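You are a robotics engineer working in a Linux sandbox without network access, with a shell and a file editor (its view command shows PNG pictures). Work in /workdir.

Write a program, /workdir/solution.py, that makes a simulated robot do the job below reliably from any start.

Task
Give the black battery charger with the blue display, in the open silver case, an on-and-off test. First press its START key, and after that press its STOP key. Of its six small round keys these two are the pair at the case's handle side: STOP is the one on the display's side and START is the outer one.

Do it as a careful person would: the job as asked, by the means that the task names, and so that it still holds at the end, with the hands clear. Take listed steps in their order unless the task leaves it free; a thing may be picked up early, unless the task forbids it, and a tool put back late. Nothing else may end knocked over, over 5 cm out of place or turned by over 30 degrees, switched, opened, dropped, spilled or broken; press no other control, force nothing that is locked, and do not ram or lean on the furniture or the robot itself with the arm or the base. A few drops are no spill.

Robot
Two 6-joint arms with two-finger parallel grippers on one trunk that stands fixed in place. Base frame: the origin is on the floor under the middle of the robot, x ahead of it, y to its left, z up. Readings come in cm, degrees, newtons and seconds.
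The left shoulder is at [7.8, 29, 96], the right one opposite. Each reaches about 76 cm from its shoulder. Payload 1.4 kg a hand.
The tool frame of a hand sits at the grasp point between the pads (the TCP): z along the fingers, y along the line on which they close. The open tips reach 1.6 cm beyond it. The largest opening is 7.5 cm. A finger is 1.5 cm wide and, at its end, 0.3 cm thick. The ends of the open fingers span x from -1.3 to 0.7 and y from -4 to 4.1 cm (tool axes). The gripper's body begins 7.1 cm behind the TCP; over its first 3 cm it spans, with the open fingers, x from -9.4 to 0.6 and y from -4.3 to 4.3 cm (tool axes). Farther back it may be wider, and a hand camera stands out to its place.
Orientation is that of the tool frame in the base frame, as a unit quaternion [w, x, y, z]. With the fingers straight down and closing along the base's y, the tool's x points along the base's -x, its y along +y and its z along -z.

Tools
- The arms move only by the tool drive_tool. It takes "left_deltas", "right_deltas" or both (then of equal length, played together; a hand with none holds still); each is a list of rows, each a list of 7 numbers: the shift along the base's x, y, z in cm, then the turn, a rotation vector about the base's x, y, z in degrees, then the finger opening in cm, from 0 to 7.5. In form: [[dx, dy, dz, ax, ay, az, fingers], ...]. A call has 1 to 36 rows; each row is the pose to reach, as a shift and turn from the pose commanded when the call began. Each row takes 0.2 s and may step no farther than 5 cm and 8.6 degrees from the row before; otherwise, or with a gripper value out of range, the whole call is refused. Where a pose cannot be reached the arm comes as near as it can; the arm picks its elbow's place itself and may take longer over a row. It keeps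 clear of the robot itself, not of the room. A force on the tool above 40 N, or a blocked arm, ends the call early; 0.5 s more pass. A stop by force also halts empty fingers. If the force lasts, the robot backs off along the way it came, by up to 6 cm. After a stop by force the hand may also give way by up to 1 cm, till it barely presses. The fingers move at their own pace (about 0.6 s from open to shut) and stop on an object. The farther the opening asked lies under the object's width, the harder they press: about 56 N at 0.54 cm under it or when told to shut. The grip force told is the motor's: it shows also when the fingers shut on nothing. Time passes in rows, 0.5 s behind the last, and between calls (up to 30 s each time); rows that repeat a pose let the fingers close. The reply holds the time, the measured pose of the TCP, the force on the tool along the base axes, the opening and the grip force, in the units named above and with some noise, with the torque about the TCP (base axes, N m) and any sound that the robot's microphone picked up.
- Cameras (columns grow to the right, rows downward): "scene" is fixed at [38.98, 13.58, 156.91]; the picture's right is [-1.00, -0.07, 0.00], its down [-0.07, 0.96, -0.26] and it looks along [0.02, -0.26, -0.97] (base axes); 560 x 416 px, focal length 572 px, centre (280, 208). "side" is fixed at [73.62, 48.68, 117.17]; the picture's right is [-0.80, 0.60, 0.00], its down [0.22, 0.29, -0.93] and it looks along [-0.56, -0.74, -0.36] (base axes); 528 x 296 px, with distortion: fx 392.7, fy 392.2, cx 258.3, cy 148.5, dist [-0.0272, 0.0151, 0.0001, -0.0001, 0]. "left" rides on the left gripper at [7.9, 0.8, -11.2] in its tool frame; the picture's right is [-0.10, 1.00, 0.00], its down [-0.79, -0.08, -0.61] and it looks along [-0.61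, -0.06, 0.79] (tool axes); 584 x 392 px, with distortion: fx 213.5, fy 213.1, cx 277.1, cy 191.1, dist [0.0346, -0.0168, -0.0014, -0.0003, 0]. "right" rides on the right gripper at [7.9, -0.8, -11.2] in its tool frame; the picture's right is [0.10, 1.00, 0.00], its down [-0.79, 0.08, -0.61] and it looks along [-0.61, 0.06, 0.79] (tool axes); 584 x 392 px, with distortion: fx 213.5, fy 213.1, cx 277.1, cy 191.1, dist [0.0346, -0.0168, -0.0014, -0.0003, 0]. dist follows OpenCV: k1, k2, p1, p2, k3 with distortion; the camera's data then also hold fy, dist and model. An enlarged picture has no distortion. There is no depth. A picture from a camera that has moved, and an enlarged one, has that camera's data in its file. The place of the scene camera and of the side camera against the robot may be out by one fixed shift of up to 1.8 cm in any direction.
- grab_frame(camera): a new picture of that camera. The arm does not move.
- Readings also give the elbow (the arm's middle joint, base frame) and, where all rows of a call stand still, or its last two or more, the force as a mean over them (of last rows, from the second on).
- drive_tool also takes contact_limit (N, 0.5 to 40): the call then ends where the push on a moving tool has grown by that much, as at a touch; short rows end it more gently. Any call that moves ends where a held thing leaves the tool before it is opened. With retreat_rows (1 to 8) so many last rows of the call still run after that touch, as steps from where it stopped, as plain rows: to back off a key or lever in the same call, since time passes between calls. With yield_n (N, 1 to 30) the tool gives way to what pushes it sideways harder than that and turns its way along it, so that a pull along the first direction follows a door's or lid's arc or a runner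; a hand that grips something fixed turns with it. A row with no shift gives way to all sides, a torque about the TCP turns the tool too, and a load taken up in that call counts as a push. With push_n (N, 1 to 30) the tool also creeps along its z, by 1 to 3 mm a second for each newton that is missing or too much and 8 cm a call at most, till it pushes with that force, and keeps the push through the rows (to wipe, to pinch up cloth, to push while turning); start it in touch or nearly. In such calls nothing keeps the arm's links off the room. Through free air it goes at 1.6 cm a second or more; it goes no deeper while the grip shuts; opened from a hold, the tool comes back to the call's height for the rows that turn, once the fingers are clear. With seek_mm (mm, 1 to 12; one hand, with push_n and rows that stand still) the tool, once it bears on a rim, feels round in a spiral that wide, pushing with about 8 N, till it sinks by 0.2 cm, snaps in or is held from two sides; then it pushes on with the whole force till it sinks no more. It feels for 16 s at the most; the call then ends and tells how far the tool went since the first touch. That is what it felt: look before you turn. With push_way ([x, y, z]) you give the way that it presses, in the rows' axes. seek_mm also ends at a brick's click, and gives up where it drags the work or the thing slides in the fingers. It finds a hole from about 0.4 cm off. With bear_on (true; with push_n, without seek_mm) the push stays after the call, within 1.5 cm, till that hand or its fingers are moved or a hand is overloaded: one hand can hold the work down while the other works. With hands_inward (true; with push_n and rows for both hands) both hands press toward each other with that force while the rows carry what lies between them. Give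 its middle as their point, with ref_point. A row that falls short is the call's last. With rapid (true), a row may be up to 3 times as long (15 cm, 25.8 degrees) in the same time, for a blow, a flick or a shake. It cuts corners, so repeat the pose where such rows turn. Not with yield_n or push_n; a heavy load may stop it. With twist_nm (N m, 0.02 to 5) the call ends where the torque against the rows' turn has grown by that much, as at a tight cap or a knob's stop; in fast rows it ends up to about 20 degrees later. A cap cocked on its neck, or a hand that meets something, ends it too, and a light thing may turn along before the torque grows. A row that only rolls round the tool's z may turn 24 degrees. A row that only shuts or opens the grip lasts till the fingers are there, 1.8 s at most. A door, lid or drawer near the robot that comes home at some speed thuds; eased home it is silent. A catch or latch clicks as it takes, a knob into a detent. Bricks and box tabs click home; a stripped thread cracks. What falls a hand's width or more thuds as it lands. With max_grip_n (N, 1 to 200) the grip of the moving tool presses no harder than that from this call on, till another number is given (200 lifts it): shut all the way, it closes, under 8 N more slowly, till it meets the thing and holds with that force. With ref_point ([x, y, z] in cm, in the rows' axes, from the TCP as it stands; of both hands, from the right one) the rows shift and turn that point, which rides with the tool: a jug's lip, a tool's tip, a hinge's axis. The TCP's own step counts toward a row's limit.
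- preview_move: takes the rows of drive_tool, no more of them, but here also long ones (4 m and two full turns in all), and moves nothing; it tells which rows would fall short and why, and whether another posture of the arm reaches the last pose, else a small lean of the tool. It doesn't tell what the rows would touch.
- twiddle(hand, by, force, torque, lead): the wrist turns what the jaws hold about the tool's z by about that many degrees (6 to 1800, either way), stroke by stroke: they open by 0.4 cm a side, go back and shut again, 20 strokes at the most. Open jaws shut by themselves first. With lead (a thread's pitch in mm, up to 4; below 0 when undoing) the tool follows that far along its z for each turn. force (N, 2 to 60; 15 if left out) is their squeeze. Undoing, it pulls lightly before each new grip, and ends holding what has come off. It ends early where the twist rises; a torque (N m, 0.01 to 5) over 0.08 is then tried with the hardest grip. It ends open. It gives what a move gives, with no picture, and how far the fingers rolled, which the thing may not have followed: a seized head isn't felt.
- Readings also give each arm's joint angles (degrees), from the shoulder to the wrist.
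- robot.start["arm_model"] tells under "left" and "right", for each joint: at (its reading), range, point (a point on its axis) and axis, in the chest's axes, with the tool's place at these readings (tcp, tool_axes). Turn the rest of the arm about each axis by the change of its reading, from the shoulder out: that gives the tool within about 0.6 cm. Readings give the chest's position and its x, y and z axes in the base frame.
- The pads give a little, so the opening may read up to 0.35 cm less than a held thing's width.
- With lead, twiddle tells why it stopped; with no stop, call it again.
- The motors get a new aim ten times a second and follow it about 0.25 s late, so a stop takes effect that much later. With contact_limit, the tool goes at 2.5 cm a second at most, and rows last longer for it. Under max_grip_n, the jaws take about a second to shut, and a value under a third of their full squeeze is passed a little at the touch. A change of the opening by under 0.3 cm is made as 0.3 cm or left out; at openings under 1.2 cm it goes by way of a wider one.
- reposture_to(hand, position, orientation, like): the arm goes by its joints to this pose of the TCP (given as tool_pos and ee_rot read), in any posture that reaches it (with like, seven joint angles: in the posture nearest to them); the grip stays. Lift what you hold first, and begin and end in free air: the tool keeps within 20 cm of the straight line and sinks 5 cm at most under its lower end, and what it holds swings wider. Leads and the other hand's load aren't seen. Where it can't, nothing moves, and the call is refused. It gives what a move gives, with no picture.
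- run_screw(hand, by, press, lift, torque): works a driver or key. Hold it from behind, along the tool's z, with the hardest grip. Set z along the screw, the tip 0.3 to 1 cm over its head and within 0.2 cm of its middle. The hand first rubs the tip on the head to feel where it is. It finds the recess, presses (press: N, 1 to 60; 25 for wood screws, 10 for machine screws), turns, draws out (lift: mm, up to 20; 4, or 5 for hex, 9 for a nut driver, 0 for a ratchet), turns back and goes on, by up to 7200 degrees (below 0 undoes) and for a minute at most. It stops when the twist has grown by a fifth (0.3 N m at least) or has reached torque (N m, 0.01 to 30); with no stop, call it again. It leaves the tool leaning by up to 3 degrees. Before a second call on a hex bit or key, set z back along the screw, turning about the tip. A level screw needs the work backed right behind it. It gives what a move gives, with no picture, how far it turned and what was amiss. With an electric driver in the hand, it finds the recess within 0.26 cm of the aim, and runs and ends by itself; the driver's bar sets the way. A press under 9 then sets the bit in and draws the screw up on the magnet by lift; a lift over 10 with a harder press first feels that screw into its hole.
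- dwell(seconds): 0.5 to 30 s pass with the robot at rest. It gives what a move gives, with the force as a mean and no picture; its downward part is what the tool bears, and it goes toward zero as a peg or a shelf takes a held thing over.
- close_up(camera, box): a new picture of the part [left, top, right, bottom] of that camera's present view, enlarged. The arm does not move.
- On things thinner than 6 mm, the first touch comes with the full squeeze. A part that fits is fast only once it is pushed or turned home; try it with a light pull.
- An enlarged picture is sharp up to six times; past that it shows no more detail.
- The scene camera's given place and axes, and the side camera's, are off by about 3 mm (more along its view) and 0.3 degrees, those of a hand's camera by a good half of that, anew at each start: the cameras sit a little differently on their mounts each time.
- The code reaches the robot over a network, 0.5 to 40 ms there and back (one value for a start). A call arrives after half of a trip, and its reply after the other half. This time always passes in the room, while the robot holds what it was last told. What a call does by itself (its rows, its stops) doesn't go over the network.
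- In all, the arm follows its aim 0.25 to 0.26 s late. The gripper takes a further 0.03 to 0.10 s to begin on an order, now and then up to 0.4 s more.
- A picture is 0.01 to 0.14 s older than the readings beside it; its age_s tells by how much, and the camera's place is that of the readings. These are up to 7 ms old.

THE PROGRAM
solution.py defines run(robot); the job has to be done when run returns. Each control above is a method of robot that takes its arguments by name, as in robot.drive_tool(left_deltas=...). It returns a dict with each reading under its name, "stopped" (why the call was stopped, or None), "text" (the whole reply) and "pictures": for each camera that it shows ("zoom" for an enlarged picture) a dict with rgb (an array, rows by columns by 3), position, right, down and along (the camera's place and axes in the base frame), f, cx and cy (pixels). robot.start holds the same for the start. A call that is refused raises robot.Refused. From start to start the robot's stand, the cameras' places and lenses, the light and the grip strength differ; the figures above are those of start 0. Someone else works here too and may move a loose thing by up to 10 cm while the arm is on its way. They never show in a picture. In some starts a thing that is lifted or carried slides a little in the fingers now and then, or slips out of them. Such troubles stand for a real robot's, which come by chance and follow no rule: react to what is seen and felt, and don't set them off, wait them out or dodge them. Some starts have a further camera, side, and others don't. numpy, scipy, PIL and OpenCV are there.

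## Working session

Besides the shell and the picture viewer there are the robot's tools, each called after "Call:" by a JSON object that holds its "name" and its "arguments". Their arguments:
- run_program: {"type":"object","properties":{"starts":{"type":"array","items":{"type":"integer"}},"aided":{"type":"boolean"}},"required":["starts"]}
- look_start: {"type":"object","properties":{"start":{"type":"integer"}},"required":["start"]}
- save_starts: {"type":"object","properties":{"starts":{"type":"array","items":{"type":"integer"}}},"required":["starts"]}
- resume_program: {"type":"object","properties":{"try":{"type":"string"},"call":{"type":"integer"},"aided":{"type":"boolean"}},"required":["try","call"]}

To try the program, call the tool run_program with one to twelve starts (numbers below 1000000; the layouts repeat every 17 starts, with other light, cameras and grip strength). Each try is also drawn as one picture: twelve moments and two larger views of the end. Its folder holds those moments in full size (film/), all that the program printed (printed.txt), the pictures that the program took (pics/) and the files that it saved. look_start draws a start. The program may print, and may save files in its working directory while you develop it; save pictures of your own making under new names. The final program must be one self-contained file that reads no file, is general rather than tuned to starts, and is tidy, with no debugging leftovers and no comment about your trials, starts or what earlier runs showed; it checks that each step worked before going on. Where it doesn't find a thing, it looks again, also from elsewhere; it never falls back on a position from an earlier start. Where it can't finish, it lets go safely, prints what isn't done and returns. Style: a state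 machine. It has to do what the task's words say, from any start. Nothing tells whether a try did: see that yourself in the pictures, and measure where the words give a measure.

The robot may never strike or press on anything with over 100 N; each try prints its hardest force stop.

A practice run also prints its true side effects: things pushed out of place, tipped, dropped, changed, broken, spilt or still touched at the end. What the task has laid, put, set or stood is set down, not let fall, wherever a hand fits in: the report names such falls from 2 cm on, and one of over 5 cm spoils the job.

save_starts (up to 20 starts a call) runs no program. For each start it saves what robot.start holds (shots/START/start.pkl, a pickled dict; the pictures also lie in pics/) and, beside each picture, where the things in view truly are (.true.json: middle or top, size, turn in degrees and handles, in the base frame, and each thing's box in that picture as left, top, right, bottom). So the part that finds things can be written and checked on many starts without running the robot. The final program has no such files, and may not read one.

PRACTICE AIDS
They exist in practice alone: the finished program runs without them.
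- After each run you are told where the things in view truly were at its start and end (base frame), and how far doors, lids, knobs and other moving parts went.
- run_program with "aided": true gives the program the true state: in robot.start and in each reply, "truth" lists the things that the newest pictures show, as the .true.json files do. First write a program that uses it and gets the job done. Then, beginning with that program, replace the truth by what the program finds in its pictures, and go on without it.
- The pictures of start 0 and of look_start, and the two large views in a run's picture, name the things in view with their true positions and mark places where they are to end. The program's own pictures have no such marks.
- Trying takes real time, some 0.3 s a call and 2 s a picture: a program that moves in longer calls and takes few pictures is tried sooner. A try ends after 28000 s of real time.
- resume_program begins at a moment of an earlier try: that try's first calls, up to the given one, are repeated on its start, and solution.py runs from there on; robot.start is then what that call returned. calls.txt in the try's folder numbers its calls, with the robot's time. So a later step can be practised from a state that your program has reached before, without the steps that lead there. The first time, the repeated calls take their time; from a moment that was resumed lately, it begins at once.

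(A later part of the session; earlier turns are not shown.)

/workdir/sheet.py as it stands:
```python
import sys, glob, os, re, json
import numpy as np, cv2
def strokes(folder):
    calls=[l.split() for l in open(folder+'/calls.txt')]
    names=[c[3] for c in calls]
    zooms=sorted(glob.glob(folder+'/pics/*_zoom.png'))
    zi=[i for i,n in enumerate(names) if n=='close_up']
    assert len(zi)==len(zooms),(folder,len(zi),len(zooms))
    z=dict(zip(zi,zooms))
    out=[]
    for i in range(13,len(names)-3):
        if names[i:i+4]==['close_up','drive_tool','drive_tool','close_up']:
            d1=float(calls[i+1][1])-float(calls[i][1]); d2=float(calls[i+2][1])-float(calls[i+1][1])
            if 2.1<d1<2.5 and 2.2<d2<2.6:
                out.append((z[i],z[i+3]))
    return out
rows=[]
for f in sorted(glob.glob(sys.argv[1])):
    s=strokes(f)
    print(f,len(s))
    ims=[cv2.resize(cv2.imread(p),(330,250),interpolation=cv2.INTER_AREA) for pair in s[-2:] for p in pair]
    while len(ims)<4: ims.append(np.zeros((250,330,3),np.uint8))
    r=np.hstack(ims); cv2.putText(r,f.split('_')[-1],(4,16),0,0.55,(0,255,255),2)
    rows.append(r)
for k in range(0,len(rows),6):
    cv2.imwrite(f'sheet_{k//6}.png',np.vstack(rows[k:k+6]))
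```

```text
truly, parts that move: start key slides from 0 (shut) to 2 (open) mm: -0 at the start, -0 to 1.5 on the way, -0 at the end; stop key slides from 0 (shut) to 2 (open) mm: -0 at the start, -0 to 1.5 on the way, -0 at the end; left case latch turns from 0 (shut) to 146 (open) degrees: 146 at the start, 146 to 146 on the way, 146 at the end; right case latch turns from 0 (shut) to 146 (open) degrees: 146 at the start, 146 to 146 on the way, 146 at the end; case handle turns from 33 (shut) to 165 (open) degrees: 33 at the start, 33 to 33 on the way, 33 at the end; plus key slides from 0 (shut) to 2 (open) mm: -0 at the start, -0 to -0 on the way, -0 at the end; carton lid turns from 0 (shut) to 130 (open) degrees: -0 at the start, -0 to -0 on the way, -0 at the end; minus key slides from 0 (shut) to 2 (open) mm: -0 at the start, -0 to -0 on the way, -0 at the end
Done: START and then STOP were pressed, and the display answered to both.

start 499979: the program ran to its end; ended at 53 s after 44 calls; force stops 0; side effects: none; picture: runs/019_start499979/film.png
truly, at the start (base frame, cm): start key middle [51.9, -2.0, 80.2], slid to -0.0 (shut 0.0, open 0.2); stop key middle [51.9, 0.0, 80.2], slid to -0.0 (shut 0.0, open 0.2); right case latch middle [42.4, -14.8, 78.5], turned to 146.0 degrees (shut 0.0, open 146.0); ribbon balance board middle [47.7, -13.5, 77.7], turned -90.0 degrees; case handle middle [41.9, 0.0, 76.6], turned to 33.0 degrees (shut 33.0, open 165.0); left case latch middle [42.4, 14.6, 78.5], turned to 146.0 degrees (shut 0.0, open 146.0); case divider middle [55.0, -14.1, 78.6], turned -90.0 degrees; case divider middle [55.1, -12.9, 78.7], turned -90.0 degrees; charge plug middle [50.9, -4.3, 75.7], turned 154.0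 degrees; charge lead middle [52.6, -7.2, 76.7]; case divider middle [55.0, -15.4, 78.5], turned -90.0 degrees; case divider middle [55.1, -11.6, 78.8], turned -90.0 degrees; carton lid middle [57.9, -19.6, 82.7], turned to -0.0 degrees (shut 0.0, open 130.0); plus key middle [55.0, -1.9, 80.2], slid to -0.0 (shut 0.0, open 0.2); minus key middle [55.0, 0.1, 80.2], slid to -0.0 (shut 0.0, open 0.2); battery carton middle [57.9, -19.4, 78.8], turned -90.0 degrees
truly, at the end (base frame, cm): start key middle [51.9, -1.9, 80.2], slid to -0.0 (shut 0.0, open 0.2); stop key middle [51.9, 0.1, 80.2], slid to -0.0 (shut 0.0, open 0.2); right case latch middle [42.4, -14.8, 78.5], turned to 146.0 degrees (shut 0.0, open 146.0); case handle middle [41.9, 0.0, 76.6], turned to 33.0 degrees (shut 33.0, open 165.0); charge plug middle [50.9, -4.3, 75.7], turned 169.0 degrees; case divider middle [55.1, -12.9, 78.7], turned -90.0 degrees; case divider middle [55.0, -14.1, 78.6], turned -90.0 degrees; charge lead middle [52.6, -7.2, 76.7]; case divider middle [55.1, -11.6, 78.8], turned -90.0 degrees; case divider middle [55.0, -15.4, 78.5], turned -90.0 degrees; left case latch middle [42.4, 14.6, 78.5], turned to 146.0 degrees (shut 0.0, open 146.0); carton lid middle [57.9, -19.6, 82.7], turned to -0.0 degrees (shut 0.0, open 130.0); plus key middle [55.0, -1.9, 80.2], slid to -0.0 (shut 0.0, open 0.2); minus key middle [55.0, 0.1, 80.2], slid to -0.0 (shut 0.0, open 0.2); battery carton middle [57.9, -19.4, 78.8], turned -90.0 degrees; cell count key middle [58.1, -1.9, 80.2], slid to -0.0 (shut 0.0, open 0.2)
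truly, parts that move: start key slides from 0 (shut) to 2 (open) mm: -0 at the start, -0 to 1.5 on the way, -0 at the end; stop key slides from 0 (shut) to 2 (open) mm: -0 at the start, -0 to 1.5 on the way, -0 at the end; right case latch turns from 0 (shut) to 146 (open) degrees: 146 at the start, 146 to 146 on the way, 146 at the end; case handle turns from 33 (shut) to 165 (open) degrees: 33 at the start, 33 to 33 on the way, 33 at the end; left case latch turns from 0 (shut) to 146 (open) degrees: 146 at the start, 146 to 146 on the way, 146 at the end; carton lid turns from 0 (shut) to 130 (open) degrees: -0 at the start, -0 to -0 on the way, -0 at the end; plus key slides from 0 (shut) to 2 (open) mm: -0 at the start, -0 to -0 on the way, -0 at the end; minus key slides from 0 (shut) to 2 (open) mm: -0 at the start, -0 to -0 on the way, -0 at the end
Done: START and then STOP were pressed, and the display answered to both.

start 612345: the program ran to its end; ended at 47 s after 38 calls; force stops 0; side effects: none; picture: runs/019_start612345/film.png
truly, at the start (base frame, cm): start key middle [61.9, -2.0, 80.2], slid to -0.0 (shut 0.0, open 0.2); stop key middle [61.9, 0.0, 80.2], slid to -0.0 (shut 0.0, open 0.2); right case latch middle [52.4, -14.8, 78.5], turned to 146.0 degrees (shut 0.0, open 146.0); left case latch middle [52.4, 14.6, 78.5], turned to 146.0 degrees (shut 0.0, open 146.0); case handle middle [51.9, 0.0, 76.6], turned to 33.0 degrees (shut 33.0, open 165.0); ribbon balance board middle [57.7, -13.5, 77.7], turned -90.0 degrees; charge plug middle [60.9, -4.3, 75.7], turned 154.0 degrees; charge lead middle [62.6, -7.2, 76.7]; case divider middle [65.1, -11.6, 78.8], turned -90.0 degrees; case divider middle [65.1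, -12.9, 78.7], turned -90.0 degrees; case divider middle [65.0, -14.1, 78.6], turned -90.0 degrees; case divider middle [65.0, -15.4, 78.5], turned -90.0 degrees; plus key middle [65.0, -1.9, 80.2], slid to -0.0 (shut 0.0, open 0.2); minus key middle [65.0, 0.1, 80.2], slid to -0.0 (shut 0.0, open 0.2); carton lid middle [67.9, -19.6, 82.7], turned to -0.0 degrees (shut 0.0, open 130.0); battery charger middle [65.3, 6.7, 78.2], turned -90.0 degrees
truly, at the end (base frame, cm): start key middle [61.9, -1.9, 80.2], slid to -0.0 (shut 0.0, open 0.2); stop key middle [61.9, 0.1, 80.2], slid to -0.0 (shut 0.0, open 0.2); right case latch middle [52.4, -14.8, 78.5], turned to 146.0 degrees (shut 0.0, open 146.0); case handle middle [51.9, 0.0, 76.6], turned to 33.0 degrees (shut 33.0, open 165.0); ribbon balance board middle [57.7, -13.5, 77.7], turned -90.0 degrees; left case latch middle [52.4, 14.6, 78.5], turned to 146.0 degrees (shut 0.0, open 146.0); charge plug middle [60.9, -4.3, 75.7], turned 169.0 degrees; charge lead middle [62.6, -7.2, 76.7]; case divider middle [65.1, -11.6, 78.8], turned -90.0 degrees; case divider middle [65.1, -12.9, 78.7], turned -90.0 degrees; case divider middle [65.0, -14.1, 78.6], turned -90.0 degrees; plus key middle [65.0, -1.9, 80.2], slid to -0.0 (shut 0.0, open 0.2); case divider middle [65.0, -15.4, 78.5], turned -90.0 degrees; minus key middle [65.0, 0.1, 80.2], slid to -0.0 (shut 0.0, open 0.2); carton lid middle [67.9, -19.6, 82.7], turned to -0.0 degrees (shut 0.0, open 130.0); cell count key middle [68.1, -1.9, 80.2], slid to -0.0 (shut 0.0, open 0.2)
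truly, parts that move: start key slides from 0 (shut) to 2 (open) mm: -0 at the start, -0 to 1.5 on the way, -0 at the end; stop key slides from 0 (shut) to 2 (open) mm: -0 at the start, -0 to 1.5 on the way, -0 at the end; right case latch turns from 0 (shut) to 146 (open) degrees: 146 at the start, 146 to 146 on the way, 146 at the end; left case latch turns from 0 (shut) to 146 (open) degrees: 146 at the start, 146 to 146 on the way, 146 at the end; case handle turns from 33 (shut) to 165 (open) degrees: 33 at the start, 33 to 33 on the way, 33 at the end; plus key slides from 0 (shut) to 2 (open) mm: -0 at the start, -0 to -0 on the way, -0 at the end; minus key slides from 0 (shut) to 2 (open) mm: -0 at the start, -0 to -0 on the way, -0 at the end; carton lid turns from 0 (shut) to 130 (open) degrees: -0 at the start, -0 to -0 on the way, -0 at the end
Done: START and then STOP were pressed, and the display answered to both.

start 740022: the program ran to its end; ended at 45 s after 37 calls; force stops 0; side effects: none; picture: runs/019_start740022/film.png
truly, at the start (base frame, cm): start key middle [51.9, -2.0, 80.2], slid to -0.0 (shut 0.0, open 0.2); stop key middle [51.9, 0.0, 80.2], slid to -0.0 (shut 0.0, open 0.2); right case latch middle [42.4, -14.8, 78.5], turned to 146.0 degrees (shut 0.0, open 146.0); left case latch middle [42.4, 14.6, 78.5], turned to 146.0 degrees (shut 0.0, open 146.0); ribbon balance board middle [47.7, -13.5, 77.7], turned -90.0 degrees; case handle middle [41.9, 0.0, 76.6], turned to 33.0 degrees (shut 33.0, open 165.0); charge plug middle [50.9, -4.3, 75.7], turned 154.0 degrees; case divider middle [55.0, -12.9, 78.7], turned -90.0 degrees; case divider middle [55.0, -14.1, 78.6], turned -90.0 degrees;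 charge lead middle [52.6, -7.2, 76.7]; case divider middle [55.1, -11.6, 78.8], turned -90.0 degrees; case divider middle [55.0, -15.4, 78.5], turned -90.0 degrees; carton lid middle [57.8, -19.6, 82.7], turned to -0.0 degrees (shut 0.0, open 130.0); plus key middle [55.0, -2.0, 80.2], slid to -0.0 (shut 0.0, open 0.2); minus key middle [55.0, 0.0, 80.2], slid to -0.0 (shut 0.0, open 0.2); battery carton middle [57.8, -19.4, 78.8], turned -90.0 degrees
truly, at the end (base frame, cm): start key middle [51.9, -2.0, 80.2], slid to -0.0 (shut 0.0, open 0.2); stop key middle [51.9, 0.0, 80.2], slid to -0.0 (shut 0.0, open 0.2); right case latch middle [42.4, -14.8, 78.5], turned to 146.0 degrees (shut 0.0, open 146.0); ribbon balance board middle [47.7, -13.5, 77.7], turned -90.0 degrees; case handle middle [41.9, 0.0, 76.6], turned to 33.0 degrees (shut 33.0, open 165.0); left case latch middle [42.4, 14.6, 78.5], turned to 146.0 degrees (shut 0.0, open 146.0); case divider middle [55.0, -12.9, 78.7], turned -90.0 degrees; case divider middle [55.0, -14.1, 78.6], turned -90.0 degrees; case divider middle [55.1, -11.6, 78.8], turned -90.0 degrees; charge plug middle [50.9, -4.3, 75.7], turned 169.0 degrees; charge lead middle [52.6, -7.2, 76.7]; case divider middle [55.0, -15.4, 78.5], turned -90.0 degrees; carton lid middle [57.8, -19.6, 82.7], turned to -0.0 degrees (shut 0.0, open 130.0); plus key middle [55.0, -2.0, 80.2], slid to -0.0 (shut 0.0, open 0.2); minus key middle [55.0, 0.0, 80.2], slid to -0.0 (shut 0.0, open 0.2); battery carton middle [57.8, -19.4, 78.8], turned -90.0 degrees
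truly, parts that move: start key slides from 0 (shut) to 2 (open) mm: -0 at the start, -0 to 1.5 on the way, -0 at the end; stop key slides from 0 (shut) to 2 (open) mm: -0 at the start, -0 to 1.5 on the way, -0 at the end; right case latch turns from 0 (shut) to 146 (open) degrees: 146 at the start, 146 to 146 on the way, 146 at the end; left case latch turns from 0 (shut) to 146 (open) degrees: 146 at the start, 146 to 146 on the way, 146 at the end; case handle turns from 33 (shut) to 165 (open) degrees: 33 at the start, 33 to 33 on the way, 33 at the end; carton lid turns from 0 (shut) to 130 (open) degrees: -0 at the start, -0 to -0 on the way, -0 at the end; plus key slides from 0 (shut) to 2 (open) mm: -0 at the start, -0 to -0 on the way, -0 at the end; minus key slides from 0 (shut) to 2 (open) mm: -0 at the start, -0 to -0 on the way, -0 at the end
Done: START and then STOP were pressed, and the display answered to both.

start 865431: the program ran to its end; ended at 47 s after 39 calls; force stops 0; side effects: none; picture: runs/019_start865431/film.png
truly, at the start (base frame, cm): start key middle [51.9, -2.0, 80.2], slid to -0.0 (shut 0.0, open 0.2); stop key middle [51.9, 0.0, 80.2], slid to -0.0 (shut 0.0, open 0.2); right case latch middle [42.4, -14.8, 78.5], turned to 146.0 degrees (shut 0.0, open 146.0); ribbon balance board middle [47.7, -13.5, 77.7], turned -90.0 degrees; case handle middle [41.9, 0.0, 76.6], turned to 33.0 degrees (shut 33.0, open 165.0); left case latch middle [42.4, 14.6, 78.5], turned to 146.0 degrees (shut 0.0, open 146.0); charge plug middle [50.9, -4.3, 75.7], turned 154.0 degrees; charge lead middle [52.6, -7.2, 76.7]; case divider middle [55.0, -12.9, 78.7], turned -90.0 degrees; case divider middle [55.1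, -11.6, 78.8], turned -90.0 degrees; case divider middle [55.0, -14.1, 78.6], turned -90.0 degrees; case divider middle [55.0, -15.4, 78.5], turned -90.0 degrees; plus key middle [55.0, -2.0, 80.2], slid to -0.0 (shut 0.0, open 0.2); carton lid middle [57.8, -19.6, 82.7], turned to -0.0 degrees (shut 0.0, open 130.0); minus key middle [55.0, 0.0, 80.2], slid to -0.0 (shut 0.0, open 0.2); battery carton middle [57.8, -19.4, 78.8], turned -90.0 degrees
truly, at the end (base frame, cm): start key middle [51.9, -2.0, 80.2], slid to -0.0 (shut 0.0, open 0.2); stop key middle [51.9, 0.0, 80.2], slid to -0.0 (shut 0.0, open 0.2); right case latch middle [42.4, -14.8, 78.5], turned to 146.0 degrees (shut 0.0, open 146.0); ribbon balance board middle [47.7, -13.5, 77.7], turned -90.0 degrees; case handle middle [41.9, 0.0, 76.6], turned to 33.0 degrees (shut 33.0, open 165.0); charge plug middle [50.9, -4.3, 75.7], turned 169.0 degrees; charge lead middle [52.6, -7.2, 76.7]; case divider middle [55.0, -12.9, 78.7], turned -90.0 degrees; case divider middle [55.1, -11.6, 78.8], turned -90.0 degrees; case divider middle [55.0, -14.1, 78.6], turned -90.0 degrees; case divider middle [55.0, -15.4, 78.5], turned -90.0 degrees; left case latch middle [42.4, 14.6, 78.5], turned to 146.0 degrees (shut 0.0, open 146.0); plus key middle [55.0, -2.0, 80.2], slid to -0.0 (shut 0.0, open 0.2); carton lid middle [57.8, -19.6, 82.7], turned to -0.0 degrees (shut 0.0, open 130.0); minus key middle [55.0, 0.0, 80.2], slid to -0.0 (shut 0.0, open 0.2); cell count key middle [58.1, -2.0, 80.2], slid to -0.0 (shut 0.0, open 0.2)
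truly, parts that move: start key slides from 0 (shut) to 2 (open) mm: -0 at the start, -0 to 1.5 on the way, -0 at the end; stop key slides from 0 (shut) to 2 (open) mm: -0 at the start, -0 to 1.5 on the way, -0 at the end; right case latch turns from 0 (shut) to 146 (open) degrees: 146 at the start, 146 to 146 on the way, 146 at the end; case handle turns from 33 (shut) to 165 (open) degrees: 33 at the start, 33 to 33 on the way, 33 at the end; left case latch turns from 0 (shut) to 146 (open) degrees: 146 at the start, 146 to 146 on the way, 146 at the end; plus key slides from 0 (shut) to 2 (open) mm: -0 at the start, -0 to -0 on the way, -0 at the end; carton lid turns from 0 (shut) to 130 (open) degrees: -0 at the start, -0 to -0 on the way, -0 at the end; minus key slides from 0 (shut) to 2 (open) mm: -0 at the start, -0 to -0 on the way, -0 at the end
Done: START and then STOP were pressed, and the display answered to both.

start 999983: the program ran to its end; ended at 45 s after 37 calls; force stops 0; side effects: none; picture: runs/019_start999983/film.png
truly, at the start (base frame, cm): start key middle [51.9, -2.0, 80.2], slid to -0.0 (shut 0.0, open 0.2); stop key middle [51.9, 0.0, 80.2], slid to -0.0 (shut 0.0, open 0.2); left case latch middle [42.4, 14.6, 78.5], turned to 146.0 degrees (shut 0.0, open 146.0); right case latch middle [42.4, -14.8, 78.5], turned to 146.0 degrees (shut 0.0, open 146.0); case handle middle [41.9, 0.0, 76.6], turned to 33.0 degrees (shut 33.0, open 165.0); ribbon balance board middle [47.7, -13.5, 77.7], turned -90.0 degrees; battery charger middle [55.3, 6.7, 78.2], turned -90.0 degrees; minus key middle [55.0, 0.1, 80.2], slid to -0.0 (shut 0.0, open 0.2); plus key middle [55.0, -1.9, 80.2], slid to -0.0 (shut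 0.0, open 0.2); charge plug middle [50.9, -4.3, 75.7], turned 154.0 degrees; case divider middle [55.0, -14.1, 78.6], turned -90.0 degrees; mode key middle [58.1, 0.1, 80.2], slid to -0.0 (shut 0.0, open 0.2); case divider middle [55.1, -12.9, 78.7], turned -90.0 degrees; case divider middle [55.0, -15.4, 78.5], turned -90.0 degrees; case divider middle [55.1, -11.6, 78.8], turned -90.0 degrees; charge lead middle [52.6, -7.2, 76.7]
truly, at the end (base frame, cm): start key middle [51.9, -2.0, 80.2], slid to -0.0 (shut 0.0, open 0.2); stop key middle [51.9, 0.0, 80.2], slid to -0.0 (shut 0.0, open 0.2); right case latch middle [42.4, -14.8, 78.5], turned to 146.0 degrees (shut 0.0, open 146.0); left case latch middle [42.4, 14.6, 78.5], turned to 146.0 degrees (shut 0.0, open 146.0); ribbon balance board middle [47.7, -13.5, 77.7], turned -90.0 degrees; case handle middle [41.9, 0.0, 76.6], turned to 33.0 degrees (shut 33.0, open 165.0); case divider middle [55.0, -14.1, 78.6], turned -90.0 degrees; case divider middle [55.1, -12.9, 78.7], turned -90.0 degrees; case divider middle [55.0, -15.4, 78.5], turned -90.0 degrees; case divider middle [55.1, -11.6, 78.8], turned -90.0 degrees; charge lead middle [52.6, -7.2, 76.7]; carton lid middle [57.9, -19.6, 82.7], turned to -0.0 degrees (shut 0.0, open 130.0); charge plug middle [50.9, -4.3, 75.7], turned 169.0 degrees; plus key middle [55.0, -1.9, 80.2], slid to -0.0 (shut 0.0, open 0.2); minus key middle [55.0, 0.1, 80.2], slid to -0.0 (shut 0.0, open 0.2); battery carton middle [57.9, -19.4, 78.8], turned -90.0 degrees
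truly, parts that move: start key slides from 0 (shut) to 2 (open) mm: -0 at the start, -0 to 1.5 on the way, -0 at the end; stop key slides from 0 (shut) to 2 (open) mm: -0 at the start, -0 to 1.5 on the way, -0 at the end; left case latch turns from 0 (shut) to 146 (open) degrees: 146 at the start, 146 to 146 on the way, 146 at the end; right case latch turns from 0 (shut) to 146 (open) degrees: 146 at the start, 146 to 146 on the way, 146 at the end; case handle turns from 33 (shut) to 165 (open) degrees: 33 at the start, 33 to 33 on the way, 33 at the end; minus key slides from 0 (shut) to 2 (open) mm: -0 at the start, -0 to -0 on the way, -0 at the end; plus key slides from 0 (shut) to 2 (open) mm: -0 at the start, -0 to -0 on the way, -0 at the end; mode key slides from 0 (shut) to 2 (open) mm: -0 at the start, -0 to -0 on the way, -0 at the end
Done: START and then STOP were pressed, and the display answered to both.
```

```bash
cd /workdir && python3 sheet.py 'runs/019_start*' && cmp solution.py runs/019_start999983/solution.py && echo same && cat runs/019_start*/printed.txt | sort | uniq -c
```

```text
runs/019_start123457 2
runs/019_start250001 2
runs/019_start2718 2
runs/019_start31415 2
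runs/019_start386912 2
runs/019_start48271 2
runs/019_start499979 2
runs/019_start612345 2
runs/019_start740022 2
runs/019_start77003 2
runs/019_start865431 2
runs/019_start999983 2
same
     12 Done: START and then STOP were pressed, and the display answered to both.
```

View /workdir/sheet_0.png

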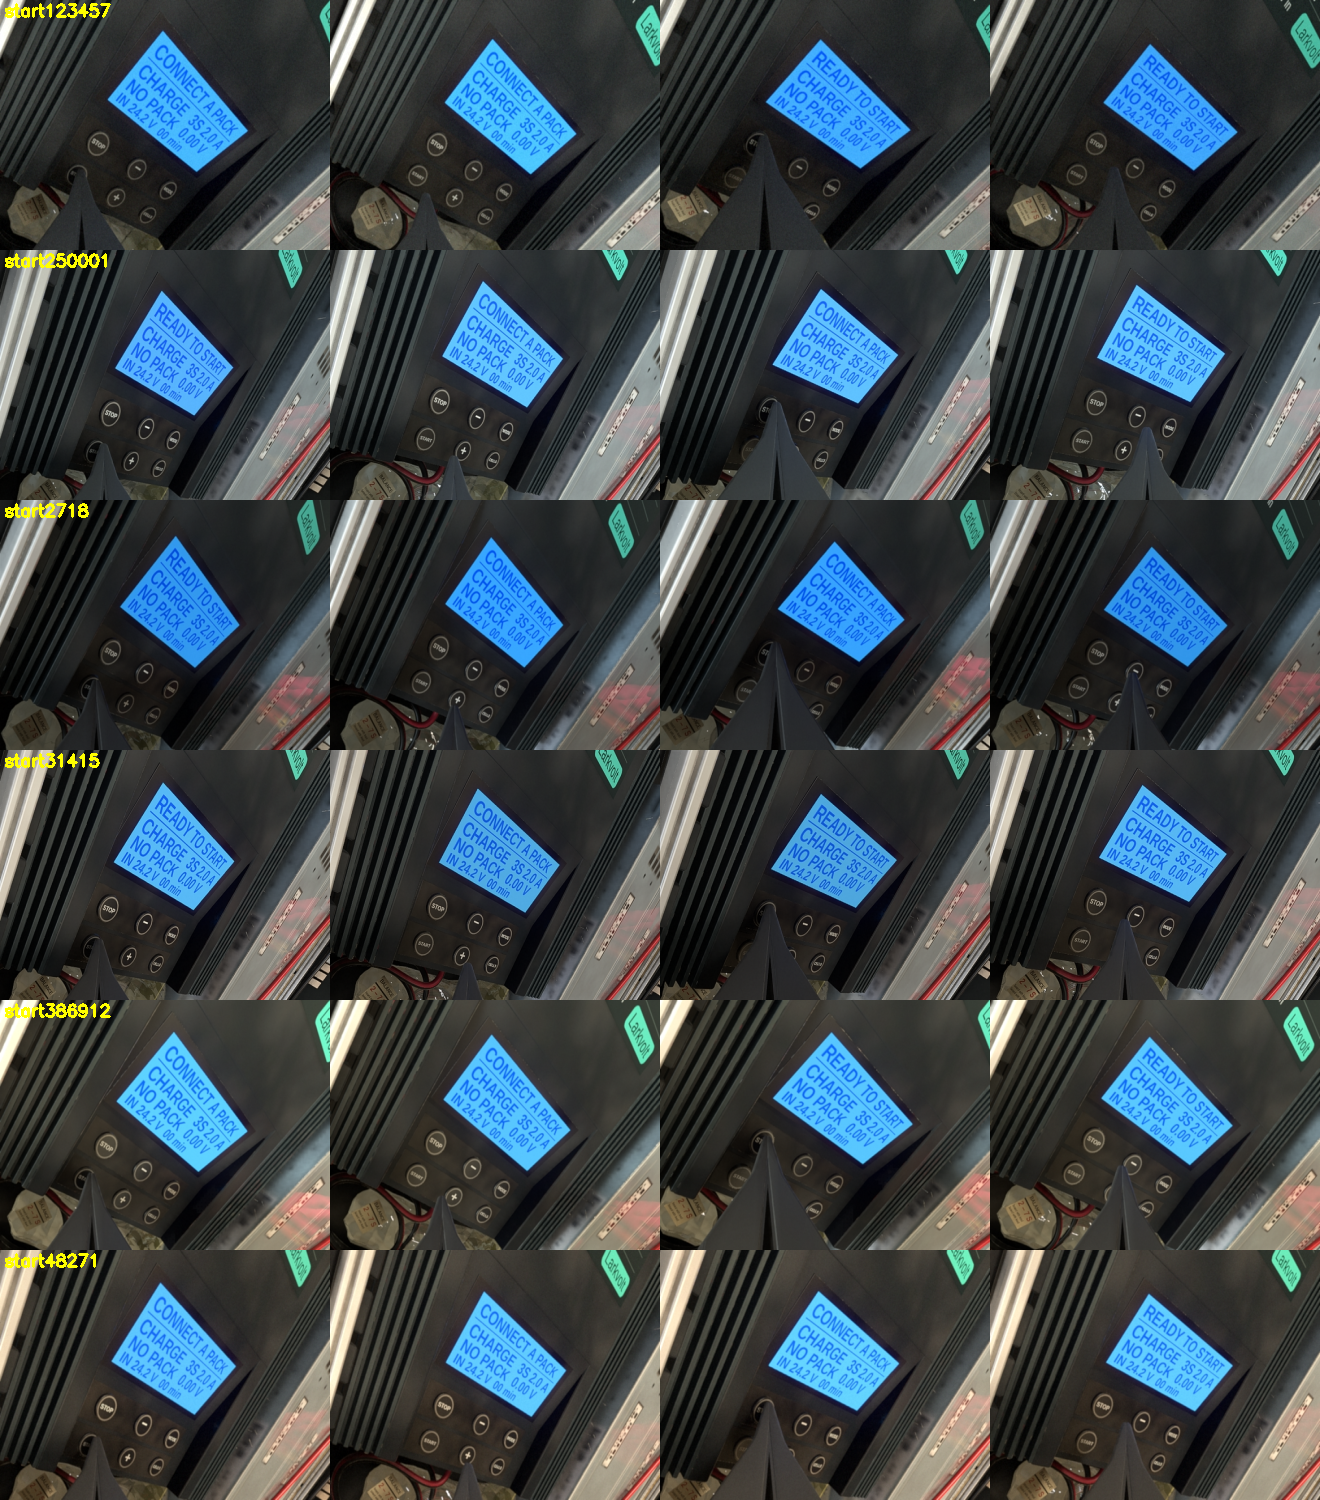

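View /workdir/sheet_1.png

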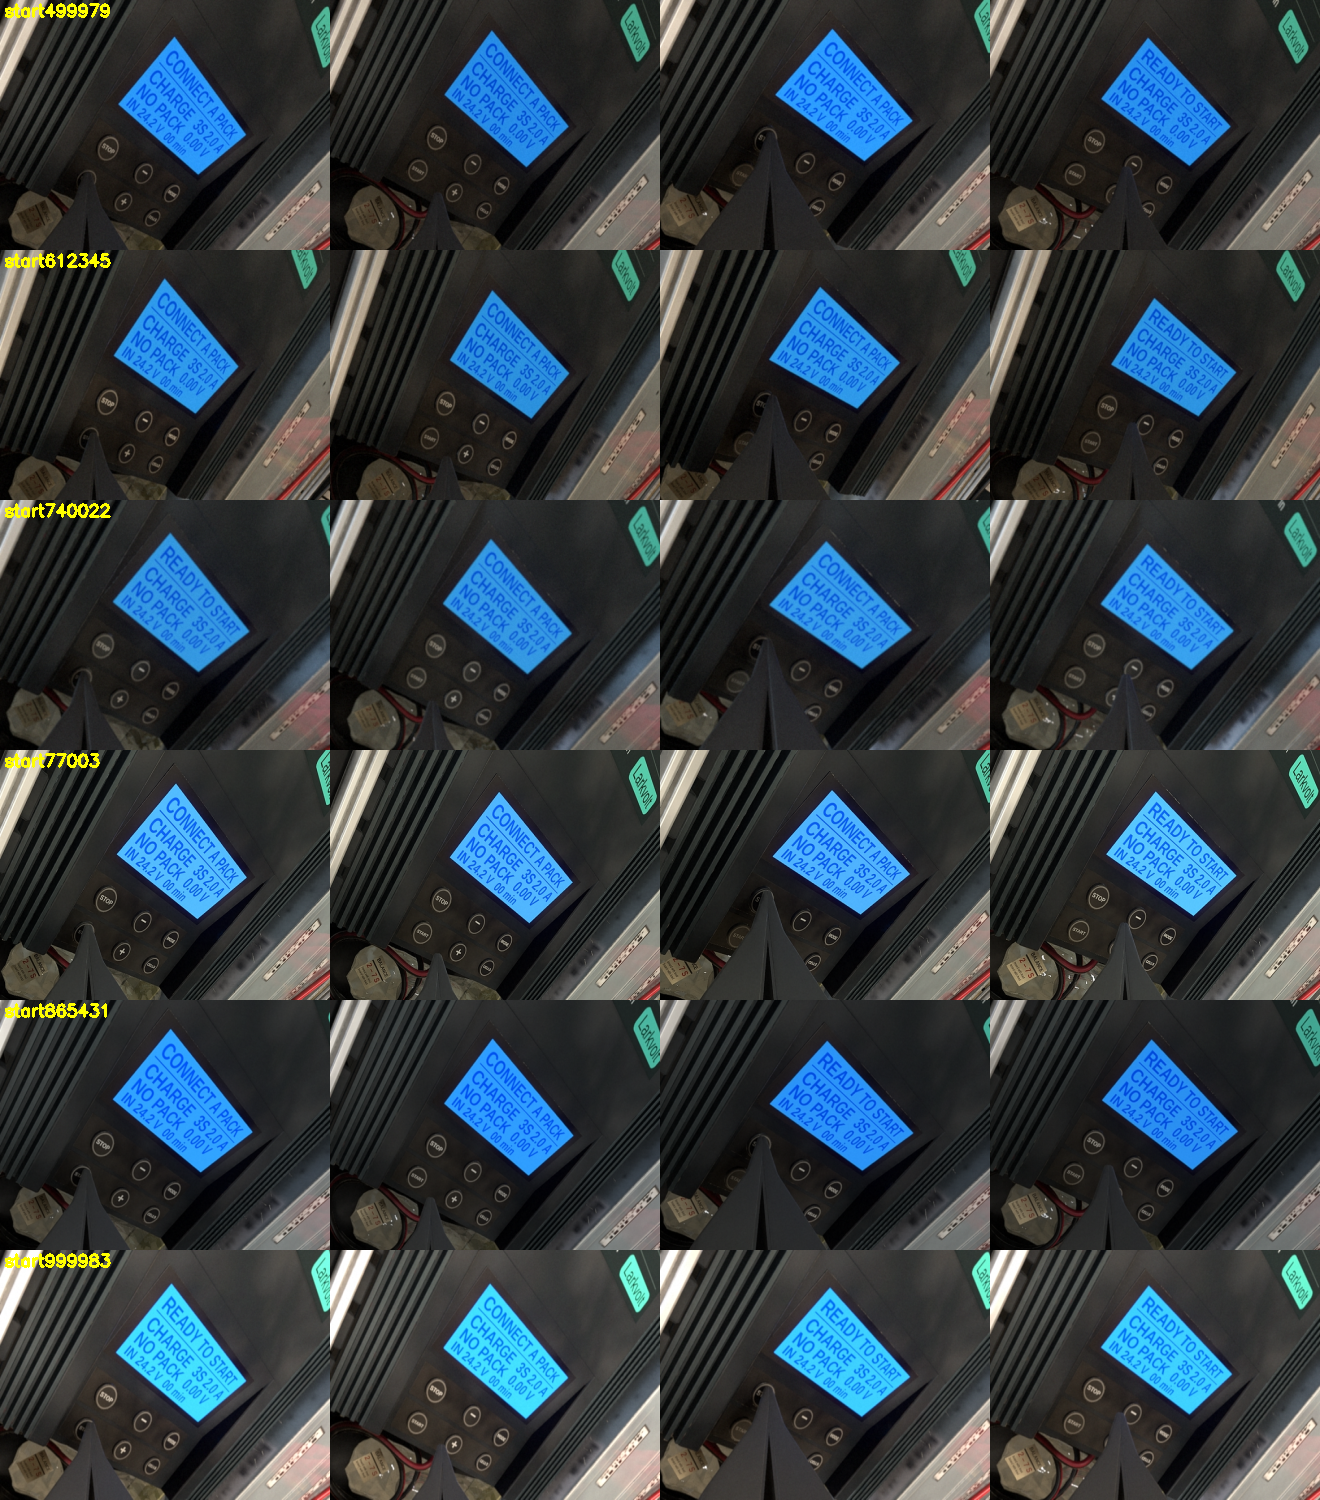

